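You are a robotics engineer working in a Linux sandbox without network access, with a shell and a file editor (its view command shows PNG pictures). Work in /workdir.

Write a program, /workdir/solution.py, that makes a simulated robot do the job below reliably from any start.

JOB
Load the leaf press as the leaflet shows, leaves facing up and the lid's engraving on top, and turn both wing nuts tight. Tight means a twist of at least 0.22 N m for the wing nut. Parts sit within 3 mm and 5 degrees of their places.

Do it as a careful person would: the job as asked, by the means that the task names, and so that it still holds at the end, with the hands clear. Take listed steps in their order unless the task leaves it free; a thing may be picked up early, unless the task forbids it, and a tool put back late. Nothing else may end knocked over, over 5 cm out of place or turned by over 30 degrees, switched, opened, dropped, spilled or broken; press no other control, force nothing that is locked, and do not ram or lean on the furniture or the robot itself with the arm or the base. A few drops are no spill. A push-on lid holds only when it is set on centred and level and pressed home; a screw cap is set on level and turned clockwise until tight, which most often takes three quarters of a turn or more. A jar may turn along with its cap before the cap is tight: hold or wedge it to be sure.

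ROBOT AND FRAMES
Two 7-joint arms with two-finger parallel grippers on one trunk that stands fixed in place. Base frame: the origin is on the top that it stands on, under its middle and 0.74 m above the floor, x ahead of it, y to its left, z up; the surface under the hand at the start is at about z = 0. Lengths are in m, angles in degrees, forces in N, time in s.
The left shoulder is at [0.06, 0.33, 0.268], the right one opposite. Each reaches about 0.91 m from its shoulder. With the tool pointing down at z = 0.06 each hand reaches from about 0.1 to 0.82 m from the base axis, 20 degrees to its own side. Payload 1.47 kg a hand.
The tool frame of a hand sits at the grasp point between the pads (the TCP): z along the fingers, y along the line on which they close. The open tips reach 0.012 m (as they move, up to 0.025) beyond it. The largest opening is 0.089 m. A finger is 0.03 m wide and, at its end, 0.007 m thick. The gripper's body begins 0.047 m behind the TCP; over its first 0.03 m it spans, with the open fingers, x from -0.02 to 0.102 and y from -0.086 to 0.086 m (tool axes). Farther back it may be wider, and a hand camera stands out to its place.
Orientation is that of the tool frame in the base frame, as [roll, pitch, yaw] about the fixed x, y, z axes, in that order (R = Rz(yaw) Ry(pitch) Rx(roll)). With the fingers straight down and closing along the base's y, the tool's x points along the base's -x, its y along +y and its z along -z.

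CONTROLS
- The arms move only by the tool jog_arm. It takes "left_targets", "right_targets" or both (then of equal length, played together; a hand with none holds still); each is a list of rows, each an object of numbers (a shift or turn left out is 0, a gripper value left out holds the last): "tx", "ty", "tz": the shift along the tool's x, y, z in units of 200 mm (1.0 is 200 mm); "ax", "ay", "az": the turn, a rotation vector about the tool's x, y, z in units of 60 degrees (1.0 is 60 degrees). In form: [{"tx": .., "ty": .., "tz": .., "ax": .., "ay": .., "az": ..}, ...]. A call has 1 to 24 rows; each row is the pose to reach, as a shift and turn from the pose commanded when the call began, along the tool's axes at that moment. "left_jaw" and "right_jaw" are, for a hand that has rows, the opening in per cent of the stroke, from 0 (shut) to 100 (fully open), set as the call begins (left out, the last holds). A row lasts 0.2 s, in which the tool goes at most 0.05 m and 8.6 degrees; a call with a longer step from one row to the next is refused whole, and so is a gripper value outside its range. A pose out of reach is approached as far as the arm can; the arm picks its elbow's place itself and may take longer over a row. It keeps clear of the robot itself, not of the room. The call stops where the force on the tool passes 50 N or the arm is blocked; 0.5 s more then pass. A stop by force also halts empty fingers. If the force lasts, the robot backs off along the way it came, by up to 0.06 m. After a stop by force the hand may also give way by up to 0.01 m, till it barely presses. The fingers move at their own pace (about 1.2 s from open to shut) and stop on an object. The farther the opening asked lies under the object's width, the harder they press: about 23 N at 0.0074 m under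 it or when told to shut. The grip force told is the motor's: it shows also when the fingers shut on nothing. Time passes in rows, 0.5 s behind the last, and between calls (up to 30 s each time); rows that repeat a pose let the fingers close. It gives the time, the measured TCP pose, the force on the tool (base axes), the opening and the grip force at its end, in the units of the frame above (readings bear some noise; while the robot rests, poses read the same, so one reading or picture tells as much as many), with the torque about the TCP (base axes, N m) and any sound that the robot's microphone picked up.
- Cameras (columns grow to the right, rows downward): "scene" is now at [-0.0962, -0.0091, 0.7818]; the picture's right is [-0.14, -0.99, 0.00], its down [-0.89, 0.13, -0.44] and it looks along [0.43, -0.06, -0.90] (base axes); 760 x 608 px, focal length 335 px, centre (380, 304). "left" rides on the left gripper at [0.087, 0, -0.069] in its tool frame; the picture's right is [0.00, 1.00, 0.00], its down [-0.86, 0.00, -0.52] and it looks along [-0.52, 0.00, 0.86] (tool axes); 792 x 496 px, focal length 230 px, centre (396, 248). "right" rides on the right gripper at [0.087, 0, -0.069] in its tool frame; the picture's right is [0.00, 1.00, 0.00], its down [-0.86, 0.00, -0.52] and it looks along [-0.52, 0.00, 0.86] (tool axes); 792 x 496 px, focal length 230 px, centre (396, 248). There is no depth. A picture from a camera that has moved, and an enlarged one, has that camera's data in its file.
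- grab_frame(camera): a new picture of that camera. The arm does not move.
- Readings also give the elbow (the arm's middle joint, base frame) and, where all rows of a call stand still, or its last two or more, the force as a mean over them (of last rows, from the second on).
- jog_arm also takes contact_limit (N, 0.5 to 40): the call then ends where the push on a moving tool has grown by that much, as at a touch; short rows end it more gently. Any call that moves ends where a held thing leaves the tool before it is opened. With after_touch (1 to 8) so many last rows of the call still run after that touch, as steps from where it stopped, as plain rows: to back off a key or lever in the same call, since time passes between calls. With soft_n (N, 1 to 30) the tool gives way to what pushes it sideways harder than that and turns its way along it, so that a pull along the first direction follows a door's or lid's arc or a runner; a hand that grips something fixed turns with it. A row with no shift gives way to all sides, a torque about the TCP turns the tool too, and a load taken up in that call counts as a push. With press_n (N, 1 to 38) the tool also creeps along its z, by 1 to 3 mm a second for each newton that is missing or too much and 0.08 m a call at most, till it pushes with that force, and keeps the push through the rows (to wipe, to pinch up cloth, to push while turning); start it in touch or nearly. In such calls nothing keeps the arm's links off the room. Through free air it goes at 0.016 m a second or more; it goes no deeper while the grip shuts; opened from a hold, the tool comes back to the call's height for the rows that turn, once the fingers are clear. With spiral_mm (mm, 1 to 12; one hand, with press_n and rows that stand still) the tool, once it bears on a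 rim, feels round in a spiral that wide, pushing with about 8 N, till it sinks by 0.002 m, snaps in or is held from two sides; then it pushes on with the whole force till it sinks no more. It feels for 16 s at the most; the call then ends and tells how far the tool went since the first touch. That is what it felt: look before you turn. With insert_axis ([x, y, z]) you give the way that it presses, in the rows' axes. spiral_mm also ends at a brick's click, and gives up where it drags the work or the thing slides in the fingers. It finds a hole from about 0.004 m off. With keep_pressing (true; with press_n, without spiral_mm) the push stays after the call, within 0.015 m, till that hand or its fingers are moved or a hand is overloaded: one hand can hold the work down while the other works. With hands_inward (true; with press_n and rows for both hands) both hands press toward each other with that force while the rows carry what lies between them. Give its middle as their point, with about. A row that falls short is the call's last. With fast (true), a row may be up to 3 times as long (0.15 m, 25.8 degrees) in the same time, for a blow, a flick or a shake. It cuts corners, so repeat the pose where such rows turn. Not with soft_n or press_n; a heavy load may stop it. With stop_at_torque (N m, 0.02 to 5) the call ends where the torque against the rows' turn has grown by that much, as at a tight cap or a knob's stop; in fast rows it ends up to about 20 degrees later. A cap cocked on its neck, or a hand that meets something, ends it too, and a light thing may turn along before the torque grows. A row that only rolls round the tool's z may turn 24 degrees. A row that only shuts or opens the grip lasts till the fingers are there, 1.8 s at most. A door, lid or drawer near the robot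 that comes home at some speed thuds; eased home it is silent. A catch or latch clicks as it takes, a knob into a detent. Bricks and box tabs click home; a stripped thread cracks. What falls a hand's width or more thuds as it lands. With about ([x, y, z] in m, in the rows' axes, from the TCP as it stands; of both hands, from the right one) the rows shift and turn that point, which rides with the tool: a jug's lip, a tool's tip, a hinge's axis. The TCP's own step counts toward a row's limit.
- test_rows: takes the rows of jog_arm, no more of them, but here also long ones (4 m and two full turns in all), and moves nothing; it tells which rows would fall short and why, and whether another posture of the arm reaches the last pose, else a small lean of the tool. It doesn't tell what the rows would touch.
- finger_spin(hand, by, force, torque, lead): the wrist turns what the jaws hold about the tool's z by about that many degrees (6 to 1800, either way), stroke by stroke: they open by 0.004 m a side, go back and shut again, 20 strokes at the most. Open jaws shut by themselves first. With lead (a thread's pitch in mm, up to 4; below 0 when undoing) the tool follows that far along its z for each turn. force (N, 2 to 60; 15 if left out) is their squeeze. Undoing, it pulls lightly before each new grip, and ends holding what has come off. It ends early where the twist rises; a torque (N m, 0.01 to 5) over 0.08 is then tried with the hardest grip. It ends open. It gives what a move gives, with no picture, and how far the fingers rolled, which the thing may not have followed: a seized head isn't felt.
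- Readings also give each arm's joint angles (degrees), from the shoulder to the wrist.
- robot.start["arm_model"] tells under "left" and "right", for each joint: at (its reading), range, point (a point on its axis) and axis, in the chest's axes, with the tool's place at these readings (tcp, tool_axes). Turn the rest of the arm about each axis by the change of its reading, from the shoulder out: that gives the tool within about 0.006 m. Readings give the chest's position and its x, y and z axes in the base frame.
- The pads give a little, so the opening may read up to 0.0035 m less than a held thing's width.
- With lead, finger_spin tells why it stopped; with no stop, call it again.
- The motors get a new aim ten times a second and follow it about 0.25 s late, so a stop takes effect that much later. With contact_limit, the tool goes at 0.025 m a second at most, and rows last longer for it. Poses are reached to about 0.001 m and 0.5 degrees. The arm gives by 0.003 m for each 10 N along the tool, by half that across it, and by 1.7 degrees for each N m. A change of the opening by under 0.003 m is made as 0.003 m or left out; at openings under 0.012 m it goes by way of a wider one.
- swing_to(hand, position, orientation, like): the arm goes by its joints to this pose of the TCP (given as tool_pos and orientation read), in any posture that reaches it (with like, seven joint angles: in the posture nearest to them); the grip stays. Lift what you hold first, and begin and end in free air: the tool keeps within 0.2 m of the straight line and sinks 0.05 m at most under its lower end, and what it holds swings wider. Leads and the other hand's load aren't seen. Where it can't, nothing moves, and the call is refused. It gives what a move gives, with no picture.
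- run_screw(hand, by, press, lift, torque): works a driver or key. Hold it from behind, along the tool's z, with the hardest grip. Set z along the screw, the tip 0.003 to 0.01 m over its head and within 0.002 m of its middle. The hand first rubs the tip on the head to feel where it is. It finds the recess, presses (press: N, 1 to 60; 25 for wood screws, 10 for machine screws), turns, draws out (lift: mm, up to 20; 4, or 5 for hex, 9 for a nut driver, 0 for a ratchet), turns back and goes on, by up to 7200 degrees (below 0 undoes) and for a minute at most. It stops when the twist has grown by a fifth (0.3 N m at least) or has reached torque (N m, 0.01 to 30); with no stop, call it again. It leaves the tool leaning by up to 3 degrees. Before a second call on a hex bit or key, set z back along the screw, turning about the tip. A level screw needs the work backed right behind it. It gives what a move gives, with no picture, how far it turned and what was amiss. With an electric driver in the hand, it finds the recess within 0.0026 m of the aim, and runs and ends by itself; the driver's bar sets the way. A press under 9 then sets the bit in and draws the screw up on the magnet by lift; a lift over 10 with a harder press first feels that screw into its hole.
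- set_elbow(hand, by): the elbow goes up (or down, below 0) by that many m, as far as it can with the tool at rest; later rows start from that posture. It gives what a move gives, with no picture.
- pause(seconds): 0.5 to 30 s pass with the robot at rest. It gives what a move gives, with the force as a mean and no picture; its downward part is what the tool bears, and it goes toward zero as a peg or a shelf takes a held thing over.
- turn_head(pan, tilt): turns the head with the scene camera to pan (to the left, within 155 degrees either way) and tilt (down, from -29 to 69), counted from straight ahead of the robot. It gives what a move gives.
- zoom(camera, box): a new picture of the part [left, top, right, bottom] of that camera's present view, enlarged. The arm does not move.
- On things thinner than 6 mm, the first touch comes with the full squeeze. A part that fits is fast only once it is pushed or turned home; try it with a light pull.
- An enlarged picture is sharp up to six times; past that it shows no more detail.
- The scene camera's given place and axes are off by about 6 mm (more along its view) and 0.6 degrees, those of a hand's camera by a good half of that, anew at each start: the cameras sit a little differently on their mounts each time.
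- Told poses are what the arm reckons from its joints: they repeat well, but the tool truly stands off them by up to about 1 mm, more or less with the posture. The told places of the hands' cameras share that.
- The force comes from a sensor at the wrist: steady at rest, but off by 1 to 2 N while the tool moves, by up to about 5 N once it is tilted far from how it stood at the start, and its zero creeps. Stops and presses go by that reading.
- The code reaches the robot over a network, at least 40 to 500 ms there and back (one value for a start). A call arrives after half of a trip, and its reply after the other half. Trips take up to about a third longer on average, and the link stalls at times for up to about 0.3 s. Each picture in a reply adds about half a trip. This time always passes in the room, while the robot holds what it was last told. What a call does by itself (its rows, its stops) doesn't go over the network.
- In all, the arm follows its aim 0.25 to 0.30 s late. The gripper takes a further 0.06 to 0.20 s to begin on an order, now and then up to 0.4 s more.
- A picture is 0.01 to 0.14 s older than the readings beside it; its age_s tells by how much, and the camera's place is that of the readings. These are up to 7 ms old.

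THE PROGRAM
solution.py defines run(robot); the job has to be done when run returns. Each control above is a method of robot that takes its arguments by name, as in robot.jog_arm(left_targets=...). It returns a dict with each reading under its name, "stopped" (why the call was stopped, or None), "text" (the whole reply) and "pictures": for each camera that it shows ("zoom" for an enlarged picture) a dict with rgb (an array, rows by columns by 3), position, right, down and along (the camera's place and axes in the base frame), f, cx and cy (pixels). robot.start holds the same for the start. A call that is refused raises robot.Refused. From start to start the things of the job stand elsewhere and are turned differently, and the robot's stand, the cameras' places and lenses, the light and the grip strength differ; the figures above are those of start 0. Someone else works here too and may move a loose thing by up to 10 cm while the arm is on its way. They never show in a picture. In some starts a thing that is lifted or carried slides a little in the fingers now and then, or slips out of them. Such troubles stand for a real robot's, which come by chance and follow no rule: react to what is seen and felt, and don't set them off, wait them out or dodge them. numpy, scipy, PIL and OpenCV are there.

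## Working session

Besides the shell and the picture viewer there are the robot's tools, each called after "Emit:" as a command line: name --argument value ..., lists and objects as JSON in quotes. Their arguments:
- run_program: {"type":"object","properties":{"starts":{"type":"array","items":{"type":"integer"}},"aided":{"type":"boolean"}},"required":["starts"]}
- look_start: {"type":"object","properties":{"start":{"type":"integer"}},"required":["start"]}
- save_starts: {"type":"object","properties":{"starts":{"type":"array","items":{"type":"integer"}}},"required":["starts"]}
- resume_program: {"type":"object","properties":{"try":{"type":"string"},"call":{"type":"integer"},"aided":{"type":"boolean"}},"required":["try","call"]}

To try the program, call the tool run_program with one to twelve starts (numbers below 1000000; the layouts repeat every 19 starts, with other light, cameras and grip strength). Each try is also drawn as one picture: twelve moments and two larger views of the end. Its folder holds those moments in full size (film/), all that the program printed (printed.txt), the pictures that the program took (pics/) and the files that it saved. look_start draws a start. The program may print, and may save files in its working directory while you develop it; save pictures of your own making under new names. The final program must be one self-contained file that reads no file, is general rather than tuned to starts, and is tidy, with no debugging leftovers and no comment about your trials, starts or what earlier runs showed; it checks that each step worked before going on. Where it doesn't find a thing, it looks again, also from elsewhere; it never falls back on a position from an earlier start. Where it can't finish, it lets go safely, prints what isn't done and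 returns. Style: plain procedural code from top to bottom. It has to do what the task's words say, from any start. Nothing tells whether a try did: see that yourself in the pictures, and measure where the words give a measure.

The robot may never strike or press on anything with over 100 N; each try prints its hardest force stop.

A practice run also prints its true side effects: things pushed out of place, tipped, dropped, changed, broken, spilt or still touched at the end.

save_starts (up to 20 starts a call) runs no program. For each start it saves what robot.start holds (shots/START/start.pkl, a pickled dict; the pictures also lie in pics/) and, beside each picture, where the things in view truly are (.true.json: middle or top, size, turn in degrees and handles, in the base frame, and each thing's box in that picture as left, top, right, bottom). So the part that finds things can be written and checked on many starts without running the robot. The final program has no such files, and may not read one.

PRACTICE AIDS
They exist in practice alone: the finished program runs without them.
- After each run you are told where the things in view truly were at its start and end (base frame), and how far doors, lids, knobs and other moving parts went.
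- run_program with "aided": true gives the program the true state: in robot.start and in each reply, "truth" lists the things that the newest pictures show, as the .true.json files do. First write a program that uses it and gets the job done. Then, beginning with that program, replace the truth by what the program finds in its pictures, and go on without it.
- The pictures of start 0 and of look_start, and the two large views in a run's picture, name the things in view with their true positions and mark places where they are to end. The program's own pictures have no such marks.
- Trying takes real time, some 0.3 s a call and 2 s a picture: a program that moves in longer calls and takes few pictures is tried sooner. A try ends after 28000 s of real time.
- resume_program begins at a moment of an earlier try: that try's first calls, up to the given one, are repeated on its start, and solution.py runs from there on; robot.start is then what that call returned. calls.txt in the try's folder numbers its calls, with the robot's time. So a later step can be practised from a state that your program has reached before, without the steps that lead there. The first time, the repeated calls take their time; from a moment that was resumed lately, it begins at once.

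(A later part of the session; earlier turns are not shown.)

```bash
cd /workdir/my; cat parts/a_head.py; cat dev.py; cat build.sh; cat fn.sh; cat mkres.py
```

```text
"""Load the leaf press as its leaflet shows and turn both wing nuts tight."""
from contextlib import suppress
from itertools import product

import cv2
import numpy as np
from scipy.ndimage import gaussian_filter, gaussian_filter1d, maximum_filter
from scipy.optimize import least_squares, minimize
from scipy.spatial import KDTree
from scipy.spatial.transform import Rotation

LAYERS = ["felt", "red", "yellow", "green", "felt", "lid"]
THICK = {"base": 0.015, "felt": 0.006, "red": 0.005, "yellow": 0.005, "green": 0.005, "lid": 0.012}
LENGTH, WIDTH = 0.180, 0.054
BOLT_SPACING, BOLT_HEIGHT = 0.140, 0.064
BOARD_LENGTH, BOARD_WIDTH, BOARD_TOP, RISER_TOP = 0.615, 0.300, 0.009, 0.021
WASHER_SIZE, WASHER_THICK = 0.022, 0.004
NUT_SPAN, NUT_HEIGHT, HUB_RADIUS, HUB_HEIGHT = 0.0356, 0.019, 0.00665, 0.0094
NUT_LEANS = (0, 90, 117)  # how a nut rests: upright, on the side of its hub, or on its hub's rim and both wings
WING = np.array([(5.6, 2.6), (12, 4.3), (17.5, 10.9), (17.8, 12.2), (17.2, 17.2), (15.6, 19), (12, 19), (5.6, 9.4)]) / 1000
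SIDE = {"left": 1, "right": -1}
SHOULDER = {"left": np.array([0.06, 0.33]), "right": np.array([0.06, -0.33])}
FULL_OPENING, CARRY_HEIGHT = 0.089, 0.13
NUT_GRIP_HEIGHT = 0.0272  # of the TCP over an upright nut's middle: the fingertips stay just above the hub
NUT_OPENING = NUT_SPAN + 0.0105
PITCH, FREE_TURN = 0.001, 2160  # of the thread, and the degrees from the bolt's tip down to the washer
PRESS_DEPTH = 0.006  # aiming so far too low, the arm presses with about 10 N
SEATED, TIGHT = 0.15, 0.35  # N m
UP = np.array([0.0, 0.0, 1.0])

state = {}  # the robot, its newest readings and what has been measured


# ---------------------------------------------------------------- geometry

def turn(axes, angles):
    return Rotation.from_euler(axes, angles, degrees=True).as_matrix()


def heading(vector):
    return np.degrees(np.arctan2(vector[1], vector[0]))


def wrap(angle, period=360):
    return (angle + period / 2) % period - period / 2


def level(at, axes=np.eye(3)):
    return {"at": np.array(at, float), "axes": turn("z", heading(axes[:, 0]))}


def lean_of(thing):
    return np.degrees(np.arccos(np.clip(thing["axes"][2, 2], -1, 1)))


def shifted(thing, step):
    """The thing shifted by step[:3] and turned about its own place by step[3:6], in base axes."""
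    return dict(thing, at=thing["at"] + step[:3], axes=Rotation.from_rotvec(step[3:6]).as_matrix() @ thing["axes"])


def from_local(thing, points):
    return thing["at"] + np.asarray(points) @ thing["axes"].T


def to_local(thing, points):
    return (np.asarray(points) - thing["at"]) @ thing["axes"]


def along_ray(eye, point, height):
    """Where the line of sight through a point comes to a height."""
    return eye + (point - eye) * (height - eye[2]) / (point[2] - eye[2])


def tool(hand):
    return {"at": np.array(state[hand + "_tool_pos"]), "axes": turn("xyz", state[hand + "_orientation"])}




# ======== development wrapper (not part of the program)
import pickle as _pk, time as _t, traceback as _tb
_L=open('trace.txt','w',buffering=1); _P=[]; _TR={}; _D=[0]; _N=[0]; _NOW=[0]
np.set_printoptions(precision=4,suppress=True,linewidth=200)
def _w(*a): _L.write(f"{_N[0]:4d} {_NOW[0]:6.1f} "+'  '*_D[0]+' '.join(map(str,a))+'\n')
_C=open('calls2.txt','w',buffering=1)
class _Proxy:
    def __init__(s,r): s._r=r; s.start=r.start; s.Refused=r.Refused
    def __getattr__(s,n):
        def f(**k):
            _N[0]+=1
            try: r=getattr(s._r,n)(**k)
            except s._r.Refused as e: _w('REFUSED',n,e); raise
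            _NOW[0]=r.get('time',_NOW[0])
            h=k.get('hand') or k.get('camera') or ('right' if 'right_targets' in k else 'left')
            if n in('grab_frame','zoom'):
                c=dict(list(r['pictures'].values())[0]); c['png']=cv2.imencode('.jpg',c.pop('rgb'),[1,96])[1]; c['tag']=h+':'+n; c['call']=_N[0]
                c['S']={k:v for k,v in state.items() if k.startswith(('left_','right_'))}; c['truth']=r.get('truth'); c['gain']=state['gain'][h].copy(); c['mount']=state['mount'][h].copy(); c['camera']=state['camera'][h]; c['tw']=state.get('table_warmth'); _P.append(c)
                if r.get('truth'): _TR['now']=r['truth']
            elif n=='test_rows': _C.write(f"{_N[0]} test {h} {r['text'][:200]}\n")
            else:
                snd=[l for l in r['text'].split('\n') if 'sound' in l or 'heard' in l]
                _C.write(f"{_N[0]} {r['time']} {n} {h} n{len(k.get(h+'_targets',[]))} { {a:b for a,b in k.items() if 'targets' not in a and n=='jog_arm'} } {np.round(np.array(r[h+'_tool_pos'])*1e3,1).tolist()} {r[h+'_orientation']} F{r[h+'_ft_force']} T{r[h+'_wrist_torque'][2]} o{r[h+'_opening']} g{r[h+'_gripper_force']} J{np.round(r[h+'_joint angles']).astype(int).tolist()} {r['stopped'] or ''} {snd or ''}\n")
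                if snd: _w('SOUND',snd)
                if r['stopped'] and 'contact_limit' not in k: _w('STOP',r['stopped'])
            return r
        return f
_NM={'base':'press base','nut':'wing nut','washer':'washer','lid':'lid','felt':'felt','red':'red leaf blotter','green':'green leaf blotter','yellow':'yellow leaf blotter'}
def _err(t):
    T=[u for u in _TR.get('now',[]) if _NM[t['kind']] in u['name']]
    s=f"{t['kind']} {np.round(t['at']*1e3,1)} yaw {heading(t['axes'][:,0]):.1f} lean {lean_of(t):.1f}"
    if not T: return s
    u=min(T,key=lambda u:np.hypot(*(u['centre'][:2]-t['at'][:2])))
    return s+f" | err {np.round((t['at']-u['centre'])[:2]*1e3,1)} yaw {wrap(heading(t['axes'][:,0])-u['yaw'],180):.1f} tilt {u['tilt']} z {u['foot_top_z']}"
def _hook(name,post=None,enter=True):
    f=globals()[name]
    def g(*a,**k):
        short=[x if isinstance(x,(str,int)) else x.get('kind','') if isinstance(x,dict) else '' for x in a]
        if enter: _w('>',name,*[x for x in short if x!=''])
        _D[0]+=enter
        try: r=f(*a,**k)
        except Trouble as e:
            if not getattr(e,'told',0): _w('!!',name,e); e.told=1
            raise
        finally: _D[0]-=enter
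        if post: 
            x=post(r,*a)
            if x: _w('=',name,x)
        return r
    globals()[name]=g
for _n in 'prepare load_layer load_washer load_nut move_plate move_nut start_nut run_down recover fetch_nut take_nut_on_bolt'.split(): _hook(_n)
for _n in 'stand_up tip_over pick_upright tighten'.split(): _hook(_n,lambda r,*a:str(r))
_hook('run_down',lambda r,*a:str(state['nuts_on']),False)
_hook('in_place',lambda r,v,p,*a:p['kind']+' '+str(r) if not r else '',False)
_hook('first_in_reach',lambda r,h,o,*a:'' if not o else f"{h} none of {len(o)}" if r is None else f"{h} cost {r.get('cost',0):.1f} crowd {crowding(r['poses'][-1]):.1f} of {len(o)}" if len(o)>100 else '',False)
_hook('find_wings',lambda r,*a:str(r),False)
_hook('leaning_fits',lambda r,vs,*a:str(len(vs))+' views',False)
_pu=pushes
def pushes(h,p):
    r=list(_pu(h,p)); _w('= pushes',h,len(r),{tuple(np.round(g['shift']*1e3).astype(int).tolist()):round(float(g['cost']),1) for g in sorted(r,key=lambda g:-g['cost'])}); return r
_hook('push_plate'); _hook('turn_over'); _hook('lay_flat',lambda r,*a:str(r)); _hook('put_plate',lambda r,h,*a:str(np.round(tool(h)['at']*1e3)),False); _hook('slide_press',lambda r,*a:str(r))
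_hook('plan_plate_pick',lambda r,p:'' if not r or r[1]['fair'] and r[1]['cost']<6 else f"{r[0]} fair {r[1]['fair']} cost {r[1]['cost']:.1f} o {r[1]['opening']:.3f}",False)
_hook('examine',lambda r,t,h='?':h[0]+' '+_err(t),False)
_hook('calibrate',lambda r,*a:f"q {r:.2f} {np.round(state['mount'][a[0][0]['hand']][:3]*1e3,1)} mad {state['dbg'][1]*1e3:.2f}",False)
_hook('find_bolt',lambda r,v,near,*h:f"{None if r is None else np.round((r-near)[:2]*1e3,2)} s {state['dbg']:.2f}",False)
_hook('fit_nut',lambda r,*a:f"score {r['score']:.0f} "+_err(r),False)
#_hook('find_leaflet',lambda r,*a:f"{r['at']} {heading(r['axes'][:,0]):.1f} board {state['board']['at']} {heading(state['board']['axes'][:,0]):.1f}",False)
_hook('sightings',lambda r,v,k:k+' '+' '.join(f"{np.round(t['at']*1e3).astype(int).tolist()}:{t['score']:.2f}" for t in r[:5]),False)
_hook('measure_held_plate',lambda r,*a:f"{np.round(state['held']['at']*1e3,2)} {np.round(Rotation.from_matrix(state['held']['axes']@turn('y',180)).as_euler('xyz',degrees=True),2)}",False)
_hook('pick',lambda r,h,t,g:f"{h[0]} {t['kind']} {np.round(state['held']['at']*1e3,1)} yaw {yaw_of(tool(h)):.0f} lean {180-lean_of(tool(h)):.0f} o {state[h+'_opening']} g {state[h+'_gripper_force']}",False)
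_hook('slip_over_bolts',lambda r,h,p:f"at {np.round((held_thing()['at']-p['at'])*1e3,1)}",False)
_hook('low_carry',lambda r,*a:f"{r:.3f}",False)
_hook('washer_in_view',lambda r,h,p:f"{None if r is None else np.round((r['at']-p)*1e3,1)}",False)
_fo=fit_outline
_persist=persist
def persist(step,*a):
    _pk.dump({k:v for k,v in state.items() if k not in('robot','pictures','dbg')},open(f'state_{_N[0]}.pkl','wb'))
    return _persist(step,*a)
_T0=_t.time(); _CAP=[8,6000]; _TRB=[0]
class _Stop(Exception): pass
_recover=recover
def recover():
    _TRB[0]+=1
    if _TRB[0]>_CAP[0] or _t.time()-_T0>_CAP[1]: raise _Stop()
    return _recover()
_run=run
def run(robot):
    t0=_t.time()
    try: (globals().get('_main') or _run)(_Proxy(robot))
    except _Stop: _w('DEV CAP'); print('DEV CAP')
    except BaseException: _w(_tb.format_exc()); raise
    finally: _w('END real',round(_t.time()-t0),'cpu',round(_t.process_time())); _pk.dump(_P,open('log.pkl','wb'))
#!/bin/bash
cd /workdir/my; cat parts/*.py > ../solution.py
for f in "$@"; do cat $f >> ../solution.py; done
python -m pyflakes ../solution.py 2>/dev/null; python -c "import ast;ast.parse(open('/workdir/solution.py').read())"; wc -l ../solution.py
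c () 
{ 
    awk -v a=$2 -v b=$3 '{n=$1+0; if ($1=="fit") {if(on) print} else {on=(n>=a&&n<=b); if(on&&$2!="test"&&$3!="pause") print}}' $1/calls2.txt | sed "s/jog_arm //; s/stopped in row/SIR/; s/(right hand): //; s/(left hand): //; s/the force on the tool changed.*/force/; s/'contact_limit'/cl/; s/\(_jaw': [0-9]*\)\.[0-9]*/\1/; s/, /,/g" | cut -c1-175
}
t () 
{ 
    cut -c1-${4:-150} ${R:-021}_start$1/trace.txt | awk -v a=$2 -v b=$3 '$1>=a&&$1<=b' | grep -v "> recover" | sed 's/  */ /g'
}
import sys,base64,zlib
run,call,steps=sys.argv[1],int(sys.argv[2]),sys.argv[3]
b=base64.b64encode(zlib.compress(open(f'/workdir/runs/{run}/state_{call}.pkl','rb').read())).decode()
open('res.py','w').write(f'''
def _main(robot):
    import base64,zlib
    state.update(_pk.loads(zlib.decompress(base64.b64decode("{b}"))))
    state.update(robot.start,robot=robot); _N[0]={call}; state['nuts_on']=dict(state['nuts_on'] or {{}})
    try:
        for step,arg in [{steps}]: persist(step,arg)
        print("DONE")
    except Trouble as t: print("Stopped",t)
    recover(); park("left"); park("right")
''')
```

```bash
cd /workdir/runs; . ../my/fn.sh; R=040; c 040_start71 770 900 | cut -c1-230
```

```text
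770 1218.6 left n2 {} [351.1,-177.8,101.8] [179.7,-0.8,-16.7] F[-1.3,5.2,18.1] T0.23 o0.0032 g24.8 J[45,30,18,99,-12,52,51]  
771 1219.6 left n2 {} [351.2,-178.1,101.8] [179.8,-0.9,-17.5] F[-0.1,3.5,17.2] T0.42 o0.0036 g25.0 J[45,30,18,99,-12,52,50]  
772 1220.7 left n2 {} [350.2,-177.5,102.5] [179.8,-0.6,-18.2] F[1.1,0.1,1.7] T0.25 o0.0032 g25.4 J[45,30,18,99,-12,52,50]  
773 1222.2 left n1 {'left_jaw': 51} [350.1,-177.2,102.1] [179.9,-0.1,-18.7] F[0.7,-0.1,0.2] T0.01 o0.0461 g0.2 J[45,31,18,98,-12,53,49]  
774 1223.4 left n3 {} [349.6,-177.5,131.8] [179.9,-0.2,-18.7] F[0.8,0.0,0.1] T0.0 o0.0461 g0.0 J[45,28,19,97,-10,56,48]  
776 1225.6 left n7 {} [323.0,-80.8,223.5] [-179.8,0.0,-44.6] F[0.8,0.0,0.0] T0.0 o0.0461 g0.1 J[34,4,24,113,-2,63,14]  
781 1232.0 left n17 {} [215.2,-230.7,191.1] [-180.0,0.0,-120.1] F[0.7,0.1,0.1] T0.0 o0.0461 g0.1 J[47,27,34,92,-16,66,-35]  
785 1236.8 left n12 {} [266.7,-219.2,190.8] [-179.9,0.0,-90.2] F[0.7,0.0,0.2] T0.0 o0.0461 g0.1 J[47,27,28,91,-14,66,-12]  
789 1241.4 left n11 {} [247.4,-325.9,191.7] [-179.8,0.0,-120.1] F[0.7,-0.1,0.1] T0.0 o0.0461 g0.1 J[61,52,29,51,-22,82,-37]  
793 1249.8 left n19 {'left_jaw': 49} [190.2,-292.1,130.5] [-167.3,-30.0,178.1] F[0.7,0.6,0.2] T0.04 o0.0428 g0.0 J[30,52,54,86,-9,56,-103]  
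794 1254.3 left n3 {cl: 6} [178.2,-298.0,38.8] [-166.9,-30.2,177.9] F[0.8,0.5,0.3] T0.02 o0.0428 g0.0 J[34,60,50,87,-12,47,-105]  
795 1256.7 left n9 {cl: 3} [173.6,-300.1,32.6] [-166.9,-30.2,177.9] F[0.9,0.4,1.5] T0.01 o0.0428 g0.0 J[34,61,49,87,-12,46,-105]  
796 1258.4 left n1 {'left_jaw': 0} [175.9,-300.3,35.1] [-166.8,-30.1,177.9] F[2.1,2.2,5.0] T0.0 o0.0 g21.7 J[34,60,50,87,-12,46,-105]  
798 1261.4 left n1 {'left_jaw': 49} [176.1,-299.6,34.6] [-166.8,-30.1,177.9] F[0.8,0.3,0.2] T0.01 o0.0439 g0.0 J[34,60,50,87,-12,46,-105]  
799 1262.3 left n1 {'left_jaw': 49} [176.1,-299.6,34.6] [-166.8,-30.1,177.9] F[0.8,0.3,0.2] T0.0 o0.0439 g0.0 J[34,60,50,87,-12,46,-105]  
800 1263.9 left n5 {} [188.8,-293.2,127.3] [-166.8,-30.1,177.9] F[0.8,0.5,0.2] T0.01 o0.0439 g0.0 J[30,52,54,86,-9,55,-104]  
801 1265.2 left n3 {} [189.0,-293.7,150.5] [-166.8,-30.1,177.9] F[0.7,0.4,0.1] T0.02 o0.0439 g0.0 J[30,51,56,85,-8,58,-103]  
802 1270.6 left n24 {} [300.4,421.1,338.8] [180.0,0.2,-89.9] F[1.0,0.3,0.2] T0.0 o0.0439 g0.0 J[-18,-44,-1,135,-1,88,-109]  
803 1272.1 left n4 {} [300.2,419.6,340.0] [179.8,-0.3,-90.0] F[0.9,0.0,0.0] T0.0 o0.0439 g0.1 J[-18,-43,-2,134,-1,89,-109]  
804 1273.6 swing_to left n0 {} [300.0,420.1,340.3] [180.0,0.1,-90.0] F[0.7,-0.2,0.2] T0.0 o0.0439 g0.0 J[14,-48,-21,134,-16,92,-91]  
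806 1277.5 left n16 {} [362.6,-73.0,224.4] [-179.9,-0.1,-90.0] F[0.7,-0.1,0.1] T-0.01 o0.0439 g0.1 J[34,7,20,110,-3,64,-35]  
811 1283.5 left n15 {} [244.0,-262.2,190.8] [179.9,-0.1,-150.1] F[0.7,-0.2,0.2] T0.0 o0.0439 g0.2 J[51,35,31,80,-18,71,-67]  
816 1289.3 left n16 {} [263.4,-217.7,191.2] [-179.9,-0.1,-89.9] F[0.8,-0.3,0.2] T0.0 o0.0439 g0.0 J[52,25,22,92,-10,65,-14]  
820 1294.3 left n13 {} [244.5,-323.8,190.7] [-180.0,-0.1,-120.0] F[0.7,-0.2,0.1] T0.0 o0.0439 g0.1 J[62,50,24,53,-18,80,-38]  
833 1304.7 left n22 {'left_jaw': 37} [193.7,-305.8,130.3] [-167.2,-45.2,170.5] F[0.9,0.4,0.4] T0.04 o0.0328 g0.0 J[38,65,51,62,0,77,-114]  
834 1309.5 left n3 {cl: 6} [177.1,-306.9,36.6] [-167.2,-44.7,170.4] F[1.0,0.2,0.3] T0.02 o0.0328 g0.0 J[39,72,49,65,-2,68,-118]  
835 1311.1 left n5 {} [176.6,-308.1,36.6] [-166.6,-45.3,169.9] F[0.8,0.3,0.2] T0.04 o0.0328 g0.1 J[39,72,49,65,-1,68,-118]  
836 1313.6 left n9 {cl: 3} [170.9,-309.1,30.8] [-166.5,-45.2,170.0] F[1.9,0.2,2.2] T0.03 o0.0328 g0.0 J[40,72,49,65,-1,67,-118]  
837 1315.0 left n1 {'left_jaw': 0} [170.4,-309.4,30.4] [-166.6,-45.2,170.0] F[0.9,1.1,1.3] T0.03 o0.0092 g27.9 J[40,72,49,65,-1,67,-118]  
869 1320.9 left n5 {} [170.4,-309.1,34.5] [-166.6,-45.2,170.0] F[0.8,0.3,0.2] T0.03 o0.0092 g28.1 J[40,72,49,66,-1,67,-118]  
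870 1321.7 left n5 {} [170.4,-309.2,34.5] [-166.6,-45.2,170.0] F[0.8,0.3,0.2] T0.03 o0.0092 g28.3 J[40,72,49,66,-1,67,-118]  
871 1323.2 set_elbow left n0 {} [170.3,-309.2,34.6] [-166.4,-45.1,169.9] F[0.7,0.4,0.2] T0.04 o0.0092 g28.2 J[61,61,9,64,38,74,-135]  
872 1324.9 left n5 {} [210.2,-310.0,129.7] [-167.1,-45.1,170.5] F[0.7,0.5,0.1] T0.06 o0.0092 g27.5 J[57,58,10,54,35,86,-128]  
873 1326.4 left n4 {} [170.9,-308.7,130.0] [-166.5,-45.2,170.1] F[0.8,0.4,0.2] T0.03 o0.0092 g28.0 J[59,52,12,65,36,80,-129]  
874 1328.5 left n3 {cl: 6} [170.8,-309.2,96.2] [-166.5,-45.2,170.1] F[0.7,0.3,0.2] T0.03 o0.0092 g28.1 J[60,55,10,65,38,78,-132]  
875 1329.9 left n15 {cl: 3} [170.8,-309.2,96.2] [-166.5,-45.2,170.1] F[0.7,0.4,0.2] T0.03 o0.0092 g28.0 J[60,55,10,65,38,78,-132]  
876 1331.0 left n24 {cl: 3} [170.8,-309.2,96.2] [-166.5,-45.2,170.1] F[0.6,0.4,0.3] T0.04 o0.0092 g27.6 J[60,55,10,65,38,78,-132]  
877 1332.0 left n2 {} [170.8,-309.2,96.1] [-166.5,-45.2,170.1] F[0.7,0.4,0.3] T0.03 o0.0092 g28.0 J[60,55,10,65,38,78,-132]  
878 1333.3 left n1 {'left_jaw': 37} [170.8,-309.2,96.1] [-166.5,-45.2,170.1] F[0.7,0.3,0.4] T0.03 o0.0337 g0.0 J[60,55,10,65,38,78,-132]  
879 1334.5 left n3 {} [191.9,-306.0,117.2] [-166.5,-45.2,170.1] F[0.7,0.5,0.4] T0.06 o0.0337 g0.2 J[58,55,10,62,37,82,-131]  
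880 1335.4 left n1 {'left_jaw': 37} [191.8,-306.0,116.9] [-166.5,-45.2,170.1] F[0.8,0.4,0.4] T0.04 o0.0337 g0.0 J[58,55,10,62,37,82,-131]  
881 1336.7 left n3 {} [214.1,-302.8,137.4] [-166.5,-45.2,170.1] F[0.7,0.3,0.4] T0.03 o0.0337 g0.0 J[57,56,10,57,36,86,-130]  
882 1338.0 left n3 {} [214.0,-302.8,149.7] [-166.5,-45.2,170.1] F[0.7,0.2,0.5] T0.02 o0.0337 g0.0 J[56,55,10,56,36,87,-129]  
883 1343.4 left n24 {} [342.7,368.4,319.5] [180.0,-0.4,-99.5] F[0.8,-0.2,0.0] T0.0 o0.0337 g0.1 J[41,-48,-32,134,-23,90,-81]  
884 1345.3 left n6 {} [299.7,419.1,339.9] [179.8,0.5,-90.0] F[0.6,-0.2,0.1] T0.0 o0.0337 g0.0 J[33,-55,-30,133,-24,97,-79]  
885 1346.5 swing_to left n0 {} [299.9,420.1,340.0] [179.8,0.0,-90.0] F[0.7,-0.3,0.1] T0.0 o0.0337 g0.1 J[14,-48,-21,134,-16,92,-91]  
887 1350.5 left n16 {} [363.2,-72.7,224.0] [-179.9,0.1,-89.9] F[0.6,-0.3,0.2] T0.0 o0.0337 g0.1 J[34,7,20,110,-3,64,-35]  
892 1356.0 left n12 {} [207.1,-238.8,250.7] [-179.9,0.0,-120.2] F[0.7,-0.2,0.1] T0.0 o0.0337 g0.0 J[52,25,30,83,-13,75,-37]  
896 1360.4 left n10 {} [258.1,-226.9,251.2] [180.0,-0.1,-89.9] F[0.8,0.1,0.0] T-0.01 o0.0337 g0.0 J[51,25,25,82,-11,75,-13]  
900 1367.2 left n13 {} [237.1,-331.2,250.1] [-179.6,-0.3,-119.9] F[0.7,-0.1,0.1] T0.0 o0.0337 g0.0 J[83,62,-43,22,38,100,-52]  
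```

```bash
cd /workdir/runs; . ../my/fn.sh; R=040; t 71 770 1030 170; echo; t 59 470 600 170
```

```text
 772 1220.7 = tighten True
 774 1223.4 = run_down {0: np.float64(2207.5020943600125)}
 774 1223.4 > load_nut 1
 779 1227.0 = find_bolt [0. 0.] s 0.34
 779 1227.0 = examine l base [ 361.5 -108.6 24. ] yaw 80.5 lean 0.0 | err [-0.5 0.4] yaw 0.5 tilt 0 z [0.009, 0.073]
 779 1227.0 > fetch_nut left
 791 1242.8 = fit_nut score 64 nut [ 168.8 -304.1 5.3] yaw -62.1 lean 117.0 | err [-0.2 0.9] yaw 2.9 tilt 131 z [-0.004, 0.019]
 791 1242.8 = examine l nut [ 168.8 -304.1 5.3] yaw -62.1 lean 117.0 | err [-0.2 0.9] yaw 2.9 tilt 131 z [-0.004, 0.019]
 791 1242.8 > stand_up nut
 791 1242.8 = stand_up False
 791 1242.8 > move_nut nut
 798 1261.4 !! pick the fingers missed the nut
 804 1273.6 > load_nut 1
 809 1279.0 = find_bolt [-0.12 0.24] s 0.29
 809 1279.0 = examine l base [ 361.4 -108.4 24. ] yaw 80.5 lean 0.0 | err [-0.6 0.6] yaw 0.5 tilt 0 z [0.009, 0.073]
 809 1279.0 > fetch_nut left
 822 1295.8 = fit_nut score 166 nut [ 162.7 -312. 6.6] yaw -9.6 lean 90.0 | err [-0.3 0. ] yaw -0.6 tilt 90 z [-0.003, 0.017]
 822 1295.8 = examine l nut [ 162.7 -312. 6.6] yaw -9.6 lean 90.0 | err [-0.3 0. ] yaw -0.6 tilt 90 z [-0.003, 0.017]
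 822 1295.8 > tip_over left nut
 822 1295.8 = tip_over False
 822 1295.8 > move_nut nut
 838 1316.2 = pick l nut [-11.9 0. 22.2] yaw -0 lean 47 o 0.0092 g 28.0
 868 1316.2 = first_in_reach left none of 78
 868 1316.2 !! move_nut there is no room to lay a wing nut down
 885 1346.5 > load_nut 1
 890 1352.0 = find_bolt [-0.12 0.24] s 0.29
 890 1352.0 = examine l base [ 361.5 -108.6 24. ] yaw 80.5 lean 0.0 | err [-0.5 0.4] yaw 0.5 tilt 0 z [0.009, 0.073]
 890 1352.0 > fetch_nut left
 902 1368.6 = fit_nut score 21 nut [ 143.9 -318.2 72.7] yaw -169.0 lean 57.0 | err [ 2.9 -3.2] yaw 9.0 tilt 90 z [-0.005, 0.018]
 902 1368.6 !! examine the nut isn't where it was
 905 1378.0 > load_nut 1
 910 1383.4 = find_bolt [-0.12 0.24] s 0.33
 910 1383.4 = examine l base [ 361.5 -108.6 24. ] yaw 80.5 lean 0.0 | err [-0.5 0.4] yaw 0.5 tilt 0 z [0.009, 0.073]
 910 1383.4 > take_nut_on_bolt left 1
 914 1388.0 = find_wings None
 914 1388.0 > fetch_nut left
 924 1399.2 = sightings nut [149, -312, 12]:232.83 [135, -409, 12]:106.56 [136, -383, 12]:104.48 [165, -401, 12]:101.23 [98, -420, 12]:99.00
 939 1426.8 = fit_nut score 159 nut [ 141. -315. 6.6] yaw 3.6 lean 90.0 | err [ 0. -0.] yaw 1.6 tilt 90 z [-0.005, 0.018]
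 939 1426.8 = examine ? nut [ 141. -315. 6.6] yaw 3.6 lean 90.0 | err [ 0. -0.] yaw 1.6 tilt 90 z [-0.005, 0.018]
 951 1446.5 = fit_nut score 157 nut [ 141. -314.9 6.6] yaw 4.0 lean 90.0 | err [0. 0.1] yaw 2.0 tilt 90 z [-0.005, 0.018]
 951 1446.5 = examine l nut [ 141. -314.9 6.6] yaw 4.0 lean 90.0 | err [0. 0.1] yaw 2.0 tilt 90 z [-0.005, 0.018]
 951 1446.5 > tip_over left nut
 951 1446.5 = tip_over False
 951 1446.5 > move_nut nut
 955 1446.5 = first_in_reach left none of 6
 961 1455.5 = first_in_reach right none of 6
1014 1455.5 = first_in_reach left none of 66
1023 1474.5 !! pick the fingers don't get down round the nut
1028 1483.8 > load_nut 1

 473 679.4 = washer_in_view [ 0.3 -0.2 0. ]
 473 679.4 > load_nut 0
 482 688.8 = find_bolt [0. 0.] s 0.53
 483 688.8 = find_bolt [0.36 0.36] s 0.24
 483 688.8 = examine l base [345.1 -75. 24. ] yaw 89.9 lean 0.0 | err [ 0.1 -1. ] yaw -0.1 tilt 0 z [0.009, 0.073]
 483 688.8 > fetch_nut left
 495 703.1 = fit_nut score 103 nut [482.9 -61.5 7.5] yaw 16.0 lean 94.2 | err [-1.1 -0.5] yaw 1.0 tilt 94 z [-0.005, 0.021]
 495 703.1 = examine l nut [482.9 -61.5 7.5] yaw 16.0 lean 94.2 | err [-1.1 -0.5] yaw 1.0 tilt 94 z [-0.005, 0.021]
 495 703.1 > tip_over left nut
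 495 703.1 = tip_over False
 495 703.1 > move_nut nut
 506 729.8 !! pick the fingers missed the nut
 512 741.0 > load_nut 0
 517 746.1 = find_bolt [-0.12 0.12] s 0.54
 518 746.1 = find_bolt [0.36 0.48] s 0.25
 518 746.1 = examine l base [345. -74.6 24. ] yaw 89.9 lean 0.0 | err [ 0. -0.6] yaw -0.1 tilt 0 z [0.009, 0.073]
 518 746.1 > fetch_nut left
 530 759.3 = fit_nut score 117 nut [483.2 -66.1 7.4] yaw -56.3 lean 82.8 | err [ 0.2 -0.1] yaw 0.7 tilt 84 z [-0.006, 0.021]
 530 759.3 = examine l nut [483.2 -66.1 7.4] yaw -56.3 lean 82.8 | err [ 0.2 -0.1] yaw 0.7 tilt 84 z [-0.006, 0.021]
 530 759.3 > tip_over left nut
 530 759.3 = tip_over False
 530 759.3 > move_nut nut
 536 778.2 !! pick the right hand met something on its way down
 542 789.4 > load_nut 0
 547 794.5 = find_bolt [-0.12 0.12] s 0.48
 548 794.5 = find_bolt [0.36 0.6 ] s 0.26
 548 794.5 = examine l base [345. -74.5 24. ] yaw 89.9 lean 0.0 | err [ 0. -0.5] yaw -0.1 tilt 0 z [0.009, 0.073]
 548 794.5 > fetch_nut left
 560 808.0 = fit_nut score 115 nut [483. -66.1 7.6] yaw -55.8 lean 83.0 | err [ 0. -0.1] yaw 1.2 tilt 84 z [-0.006, 0.021]
 560 808.0 = examine l nut [483. -66.1 7.6] yaw -55.8 lean 83.0 | err [ 0. -0.1] yaw 1.2 tilt 84 z [-0.006, 0.021]
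 560 808.0 > tip_over left nut
 560 808.0 = tip_over False
 560 808.0 > move_nut nut
 570 832.5 = pick r nut [ 9.2 0. 19.2] yaw 4 lean 0 o 0.0281 g 27.9
 571 832.5 = first_in_reach right cost 0.1 crowd 0.0 of 163
 571 832.5 = low_carry 0.108
 595 878.4 = fit_nut score 163 nut [431.2 -77.4 15.5] yaw 41.8 lean 95.2 | err [ 0.2 -0.4] yaw -1.2 tilt 90 z [0.004, 0.027]
 595 878.4 = examine l nut [431.2 -77.4 15.5] yaw 41.8 lean 95.2 | err [ 0.2 -0.4] yaw -1.2 tilt 90 z [0.004, 0.027]
 595 878.4 > tip_over left nut
```

```bash
cd /workdir/runs; . ../my/fn.sh; R=040; t 70 425 500 170; echo; t 73 660 830 170; cat ../my/parts/e_nuts.py
```

```text
 426 671.9 = washer_in_view [ 0.3 -0.2 0. ]
 426 671.9 > load_nut 0
 431 676.2 = find_bolt [0.24 0.24] s 0.63
 432 676.2 = find_bolt [0.48 0.36] s 0.39
 432 676.2 = examine l base [ 354.5 -114. 24. ] yaw 90.2 lean 0.0 | err [0.5 0. ] yaw 0.2 tilt 0 z [0.009, 0.073]
 432 676.2 > fetch_nut left
 444 690.5 = fit_nut score 164 nut [154.5 -21.8 6.6] yaw 114.7 lean 90.0 | err [0.5 0.2] yaw 0.7 tilt 90 z [0.0, 0.014]
 444 690.5 = examine l nut [154.5 -21.8 6.6] yaw 114.7 lean 90.0 | err [0.5 0.2] yaw 0.7 tilt 90 z [0.0, 0.014]
 444 690.5 > tip_over left nut
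 444 690.5 = tip_over False
 444 690.5 > move_nut nut
 456 721.5 !! pick the fingers missed the nut
 462 733.8 > load_nut 0
 467 739.6 = find_bolt [0.24 0.36] s 0.55
 468 739.6 = find_bolt [0.48 0.6 ] s 0.34
 468 739.6 = examine l base [ 354.3 -114. 24. ] yaw 90.2 lean 0.0 | err [0.3 0. ] yaw 0.2 tilt 0 z [0.009, 0.073]
 468 739.6 > fetch_nut left
 480 754.4 = fit_nut score -5 nut [175.8 -29.1 10.5] yaw -114.9 lean 45.0 | err [ 25.8 -84.1] yaw -47.9 tilt 90 z [-0.005, 0.018]
 480 754.4 !! examine the nut isn't where it was
 482 760.4 > load_nut 0
 487 766.1 = find_bolt [0.12 0.24] s 0.64
 488 766.1 = find_bolt [0.48 0.48] s 0.32
 488 766.1 = examine l base [ 354.4 -114. 24. ] yaw 90.1 lean 0.0 | err [0.4 0. ] yaw 0.1 tilt 0 z [0.009, 0.073]
 488 766.1 > take_nut_on_bolt left 0
 492 771.7 = find_wings None
 492 771.7 > fetch_nut left

 676 1031.2 STOP stopped in row 10 (left hand): the torque grew by the amount asked; the commanded pose is now the measured one
 676 1031.2 > tighten left
 680 1035.4 = tighten True
 682 1038.5 = run_down {0: np.float64(2206.3057595995574)}
 682 1038.5 > load_nut 1
 687 1042.0 = find_bolt [-0.36 0.84] s 0.29
 687 1042.0 = examine l base [326.1 -71.8 24. ] yaw 85.5 lean 0.0 | err [0.1 1.2] yaw -0.5 tilt 0 z [0.009, 0.073]
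 687 1042.0 > fetch_nut left
 699 1053.1 = fit_nut score 2 nut [ 330.5 -244.2 19.7] yaw -143.2 lean 54.1 | err [ 9.5 -101.2] yaw 54.8 tilt 0 z [0.066, 0.085]
 699 1053.1 !! examine the nut isn't where it was
 702 1061.7 > load_nut 1
 707 1066.8 = find_bolt [-0.24 0.84] s 0.25
 707 1066.8 = examine l base [326.4 -72.1 24. ] yaw 85.5 lean 0.0 | err [0.4 0.9] yaw -0.5 tilt 0 z [0.009, 0.073]
 707 1066.8 > take_nut_on_bolt left 1
 711 1071.1 = find_wings None
 711 1071.1 > fetch_nut left
 721 1081.9 = sightings nut [489, -190, 12]:158.55
 733 1095.2 = fit_nut score 118 nut [ 490.1 -194.2 5.3] yaw 69.7 lean 117.0 | err [-0.9 0.8] yaw -0.3 tilt 117 z [-0.005, 0.016]
 733 1095.2 = examine ? nut [ 490.1 -194.2 5.3] yaw 69.7 lean 117.0 | err [-0.9 0.8] yaw -0.3 tilt 117 z [-0.005, 0.016]
 747 1117.4 = fit_nut score 62 nut [ 491. -194.3 5.3] yaw 68.5 lean 117.0 | err [-0. 0.7] yaw -1.5 tilt 117 z [-0.005, 0.016]
 747 1117.4 = examine l nut [ 491. -194.3 5.3] yaw 68.5 lean 117.0 | err [-0. 0.7] yaw -1.5 tilt 117 z [-0.005, 0.016]
 747 1117.4 > stand_up nut
 747 1117.4 = stand_up False
 747 1117.4 > move_nut nut
 756 1141.6 = pick r nut [11.9 -0. 26.3] yaw -7 lean 12 o 0.0125 g 25.6
 757 1141.6 = first_in_reach right cost 0.2 crowd 0.0 of 106
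 757 1141.6 = low_carry 0.140
 779 1175.2 = fit_nut score 10 nut [431.1 -67.2 74.1] yaw -122.9 lean 44.3 | err [18.1 -0.2] yaw 73.1 tilt 0 z [0.009, 0.028]
 779 1175.2 !! examine the nut isn't where it was
 781 1181.2 > load_nut 1
 786 1186.3 = find_bolt [-0.24 0.84] s 0.25
 786 1186.3 = examine l base [326.1 -72. 24. ] yaw 85.5 lean 0.0 | err [0.1 1. ] yaw -0.5 tilt 0 z [0.009, 0.073]
 786 1186.3 > take_nut_on_bolt left 1
 790 1190.4 = find_wings None
 790 1190.4 > fetch_nut left
 800 1201.3 = sightings nut [412, -65, 12]:88.76
 812 1212.9 = fit_nut score 71 nut [412.2 -66.6 18.5] yaw -14.7 lean 0.0 | err [-0.8 0.4] yaw 1.3 tilt 0 z [0.009, 0.028]
 812 1212.9 = examine ? nut [412.2 -66.6 18.5] yaw -14.7 lean 0.0 | err [-0.8 0.4] yaw 1.3 tilt 0 z [0.009, 0.028]
 827 1234.8 = fit_nut score 71 nut [412.7 -66.5 18.5] yaw -13.7 lean 0.0 | err [-0.3 0.5] yaw 2.3 tilt 0 z [0.009, 0.028]
 827 1234.8 = examine l nut [412.7 -66.5 18.5] yaw -13.7 lean 0.0 | err [-0.3 0.5] yaw 2.3 tilt 0 z [0.009, 0.028]
 827 1234.8 > pick_upright left nut
# ---------------------------------------------------------------- the wing nuts

def nut_surface():
    """Points of a wing nut about its middle (x along the wings, z toward their tips) with normals and areas."""
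    rows, step = [], 0.0017
    for side in (1, -1):
        for x in np.arange(HUB_RADIUS + step / 2, NUT_SPAN / 2, step):
            for z in np.arange(step / 2, NUT_HEIGHT, step):
                if cv2.pointPolygonTest((WING * 1e3).astype(np.float32), (x * 1e3, z * 1e3), False) > 0:
                    rows += [(side * x, face * 0.0015, z, 0, face, 0, step ** 2) for face in (1, -1)]
        for start, end in zip(WING[:-1], WING[1:]):
            length = np.linalg.norm(end - start)
            count = int(length / 0.0025) + 1
            for x, z in start + np.outer((np.arange(count) + 0.5) / count, end - start):
                rows.append((side * x, 0, z, side * (end - start)[1] / length, 0, (start - end)[0] / length, 0.003 * length / count))
    for angle in np.radians(range(9, 360, 18)):
        x, y, arc = np.cos(angle), np.sin(angle), np.radians(18)
        rows += [(HUB_RADIUS * x, HUB_RADIUS * y, part * HUB_HEIGHT, x, y, 0, HUB_RADIUS * arc * HUB_HEIGHT / 4) for part in (0.12, 0.37, 0.63, 0.88)]
        rows += [(r * x, r * y, z, 0, 0, way, r * arc * 0.0018) for r in (0.004, 0.0058) for z, way in ((0, -1), (HUB_HEIGHT, 1))]
    return (np.array(rows) - [0, 0, NUT_HEIGHT / 2, 0, 0, 0, 0]).astype(np.float32)


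NUT = nut_surface()


def steel_mask(picture):
    """What is neither as warm as wood nor as cold as the board, like steel that mirrors the ceiling."""
    smooth = cv2.GaussianBlur(picture, (0, 0), 0.8)
    red, green, blue = np.moveaxis(np.log(smooth + 5), -1, 0)
    return (ramp(red - blue, 0.22, 0.08) * ramp(green - red, 0.23, 0.11) * ramp(smooth.max(-1), 40, 65)).astype(np.float32)


def small_things(mask, step):
    size = round(0.017 / step) | 1
    return cv2.morphologyEx(mask, cv2.MORPH_TOPHAT, cv2.getStructuringElement(cv2.MORPH_ELLIPSE, (size, size)))


def laid_flat(poses, lean, floor):
    """Poses (shift, rotation vector) changed as little as need be to rest on a floor, leaning so."""
    axes = Rotation.from_rotvec(poses[:, 3:]).as_matrix()
    yaw = np.degrees(np.arctan2(axes[:, 1, 0], axes[:, 0, 0])) + 180 * (axes[:, 2, 1] < 0)
    height = floor - np.min(NUT[:, :3] @ turn("x", lean)[2])
    return np.c_[poses[:, :2], np.full(len(yaw), height), Rotation.from_euler("xz", np.c_[0 * yaw + lean, yaw], degrees=True).as_rotvec()]


def fit_nut(views, near, floors):
    """The pose of the nut near a place, resting between two floor heights, by a random search on close views."""
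    step, half = 0.0005, 0.045
    points = grid(near, half, step)
    masks = [small_things(steel_mask(top_view([view], points)), step) for view in views]
    rays = [(near - camera(view)["at"]) / np.linalg.norm(near - camera(view)["at"]) for view in views]
    random = np.random.default_rng(0)

    def score(poses, blurred):
        axes = Rotation.from_rotvec(poses[:, 3:]).as_matrix().astype(np.float32)
        spots = axes @ NUT[:, :3].T + poses[:, :3, None].astype(np.float32)
        normals = axes @ NUT[:, 3:6].T
        total = 0
        for mask, ray in zip(blurred, np.float32(rays)):
            facing = -(ray @ normals)
            area = NUT[:, 6] * np.maximum(facing, 0) * np.clip((ray[2] + 2 * facing * normals[:, 2]) / 0.35, 0, 1)
            x, y = ((spots[:, axis] - spots[:, 2] * ray[axis] / ray[2] + half) / step for axis in (0, 1))
            total = total + np.sum(area * (cv2.remap(mask, y, x, cv2.INTER_LINEAR) - 0.45), 1)
        lowest = spots[:, 2].min(1) + near[2]
        return total * 1e6 / len(views) - (np.abs(lowest - np.clip(lowest, *floors)) / 0.001) ** 2

    def search(poses, stages, lean=None, floor=None):
        for blur, spread, keep, copies in stages:
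            poses = poses if lean is None else laid_flat(poses, lean, floor - near[2])
            scores = score(poses, [gaussian_filter(mask, blur) for mask in masks])
            best = poses[np.argsort(-scores)[:keep]]
            children = np.repeat(best, copies, 0)
            children[:, :3] += random.normal(0, 0.0015 * spread, (len(children), 3))
            jolt = Rotation.from_rotvec(random.normal(0, 0.2 * spread, (len(children), 3)))
            children[:, 3:] = (jolt * Rotation.from_rotvec(children[:, 3:])).as_rotvec()
            poses = np.r_[best, children]
        return {"kind": "nut", "at": near + best[0, :3], "axes": Rotation.from_rotvec(best[0, 3:]).as_matrix(), "score": scores.max()}

    blob = np.mean([gaussian_filter(mask, 0.004 / step) for mask in masks], 0)
    blob *= np.exp(-np.sum((points - near) ** 2, -1) / 0.04 ** 2)
    middle = points[np.unravel_index(blob.argmax(), blob.shape)] - near
    poses = np.c_[middle + random.normal(0, (0.006, 0.006, 0.002), (6000, 3)), Rotation.random(6000, 0).as_rotvec()]
    stages = [(4, 1.0, 150, 8)] * 4 + [(2, 0.5, 80, 10)] * 5 + [(1, 0.25, 30, 12)] * 6 + [(0.6, 0.1, 10, 25)] * 5
    flat = max((search(poses[:1500], stages[2::2], lean, floor) for lean in NUT_LEANS for floor in set(floors)), key=lambda fit: fit["score"])
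    free = search(poses, stages)
    return flat if flat["score"] > free["score"] - 12 else free


def find_wings(view, middle):
    """The heading of the wings of the upright nut with this middle, seen from above, or None."""
    step, scores = 0.0003, []
    points = grid(middle + UP * (NUT_HEIGHT / 2 - 0.001), 0.024, step)
    steel = steel_mask(top_view([view], points))
    for angle in range(180):
        spots = grid(np.zeros(3), (0.0175, 0.0036), (step * 2)) @ turn("z", angle).T
        x, y = (np.float32(spots[..., axis] / step + len(points) // 2) for axis in (0, 1))
        strip = cv2.remap(steel, y, x, cv2.INTER_LINEAR)
        ends = strip[:8].mean(0), strip[-8:].mean(0)
        scores.append(np.mean([end[4:-4].mean() - end[[0, -1]].mean() for end in ends]))
    return int(np.argmax(gaussian_filter1d(scores, 2, mode="wrap"))) if max(scores) > 0.25 else None
```

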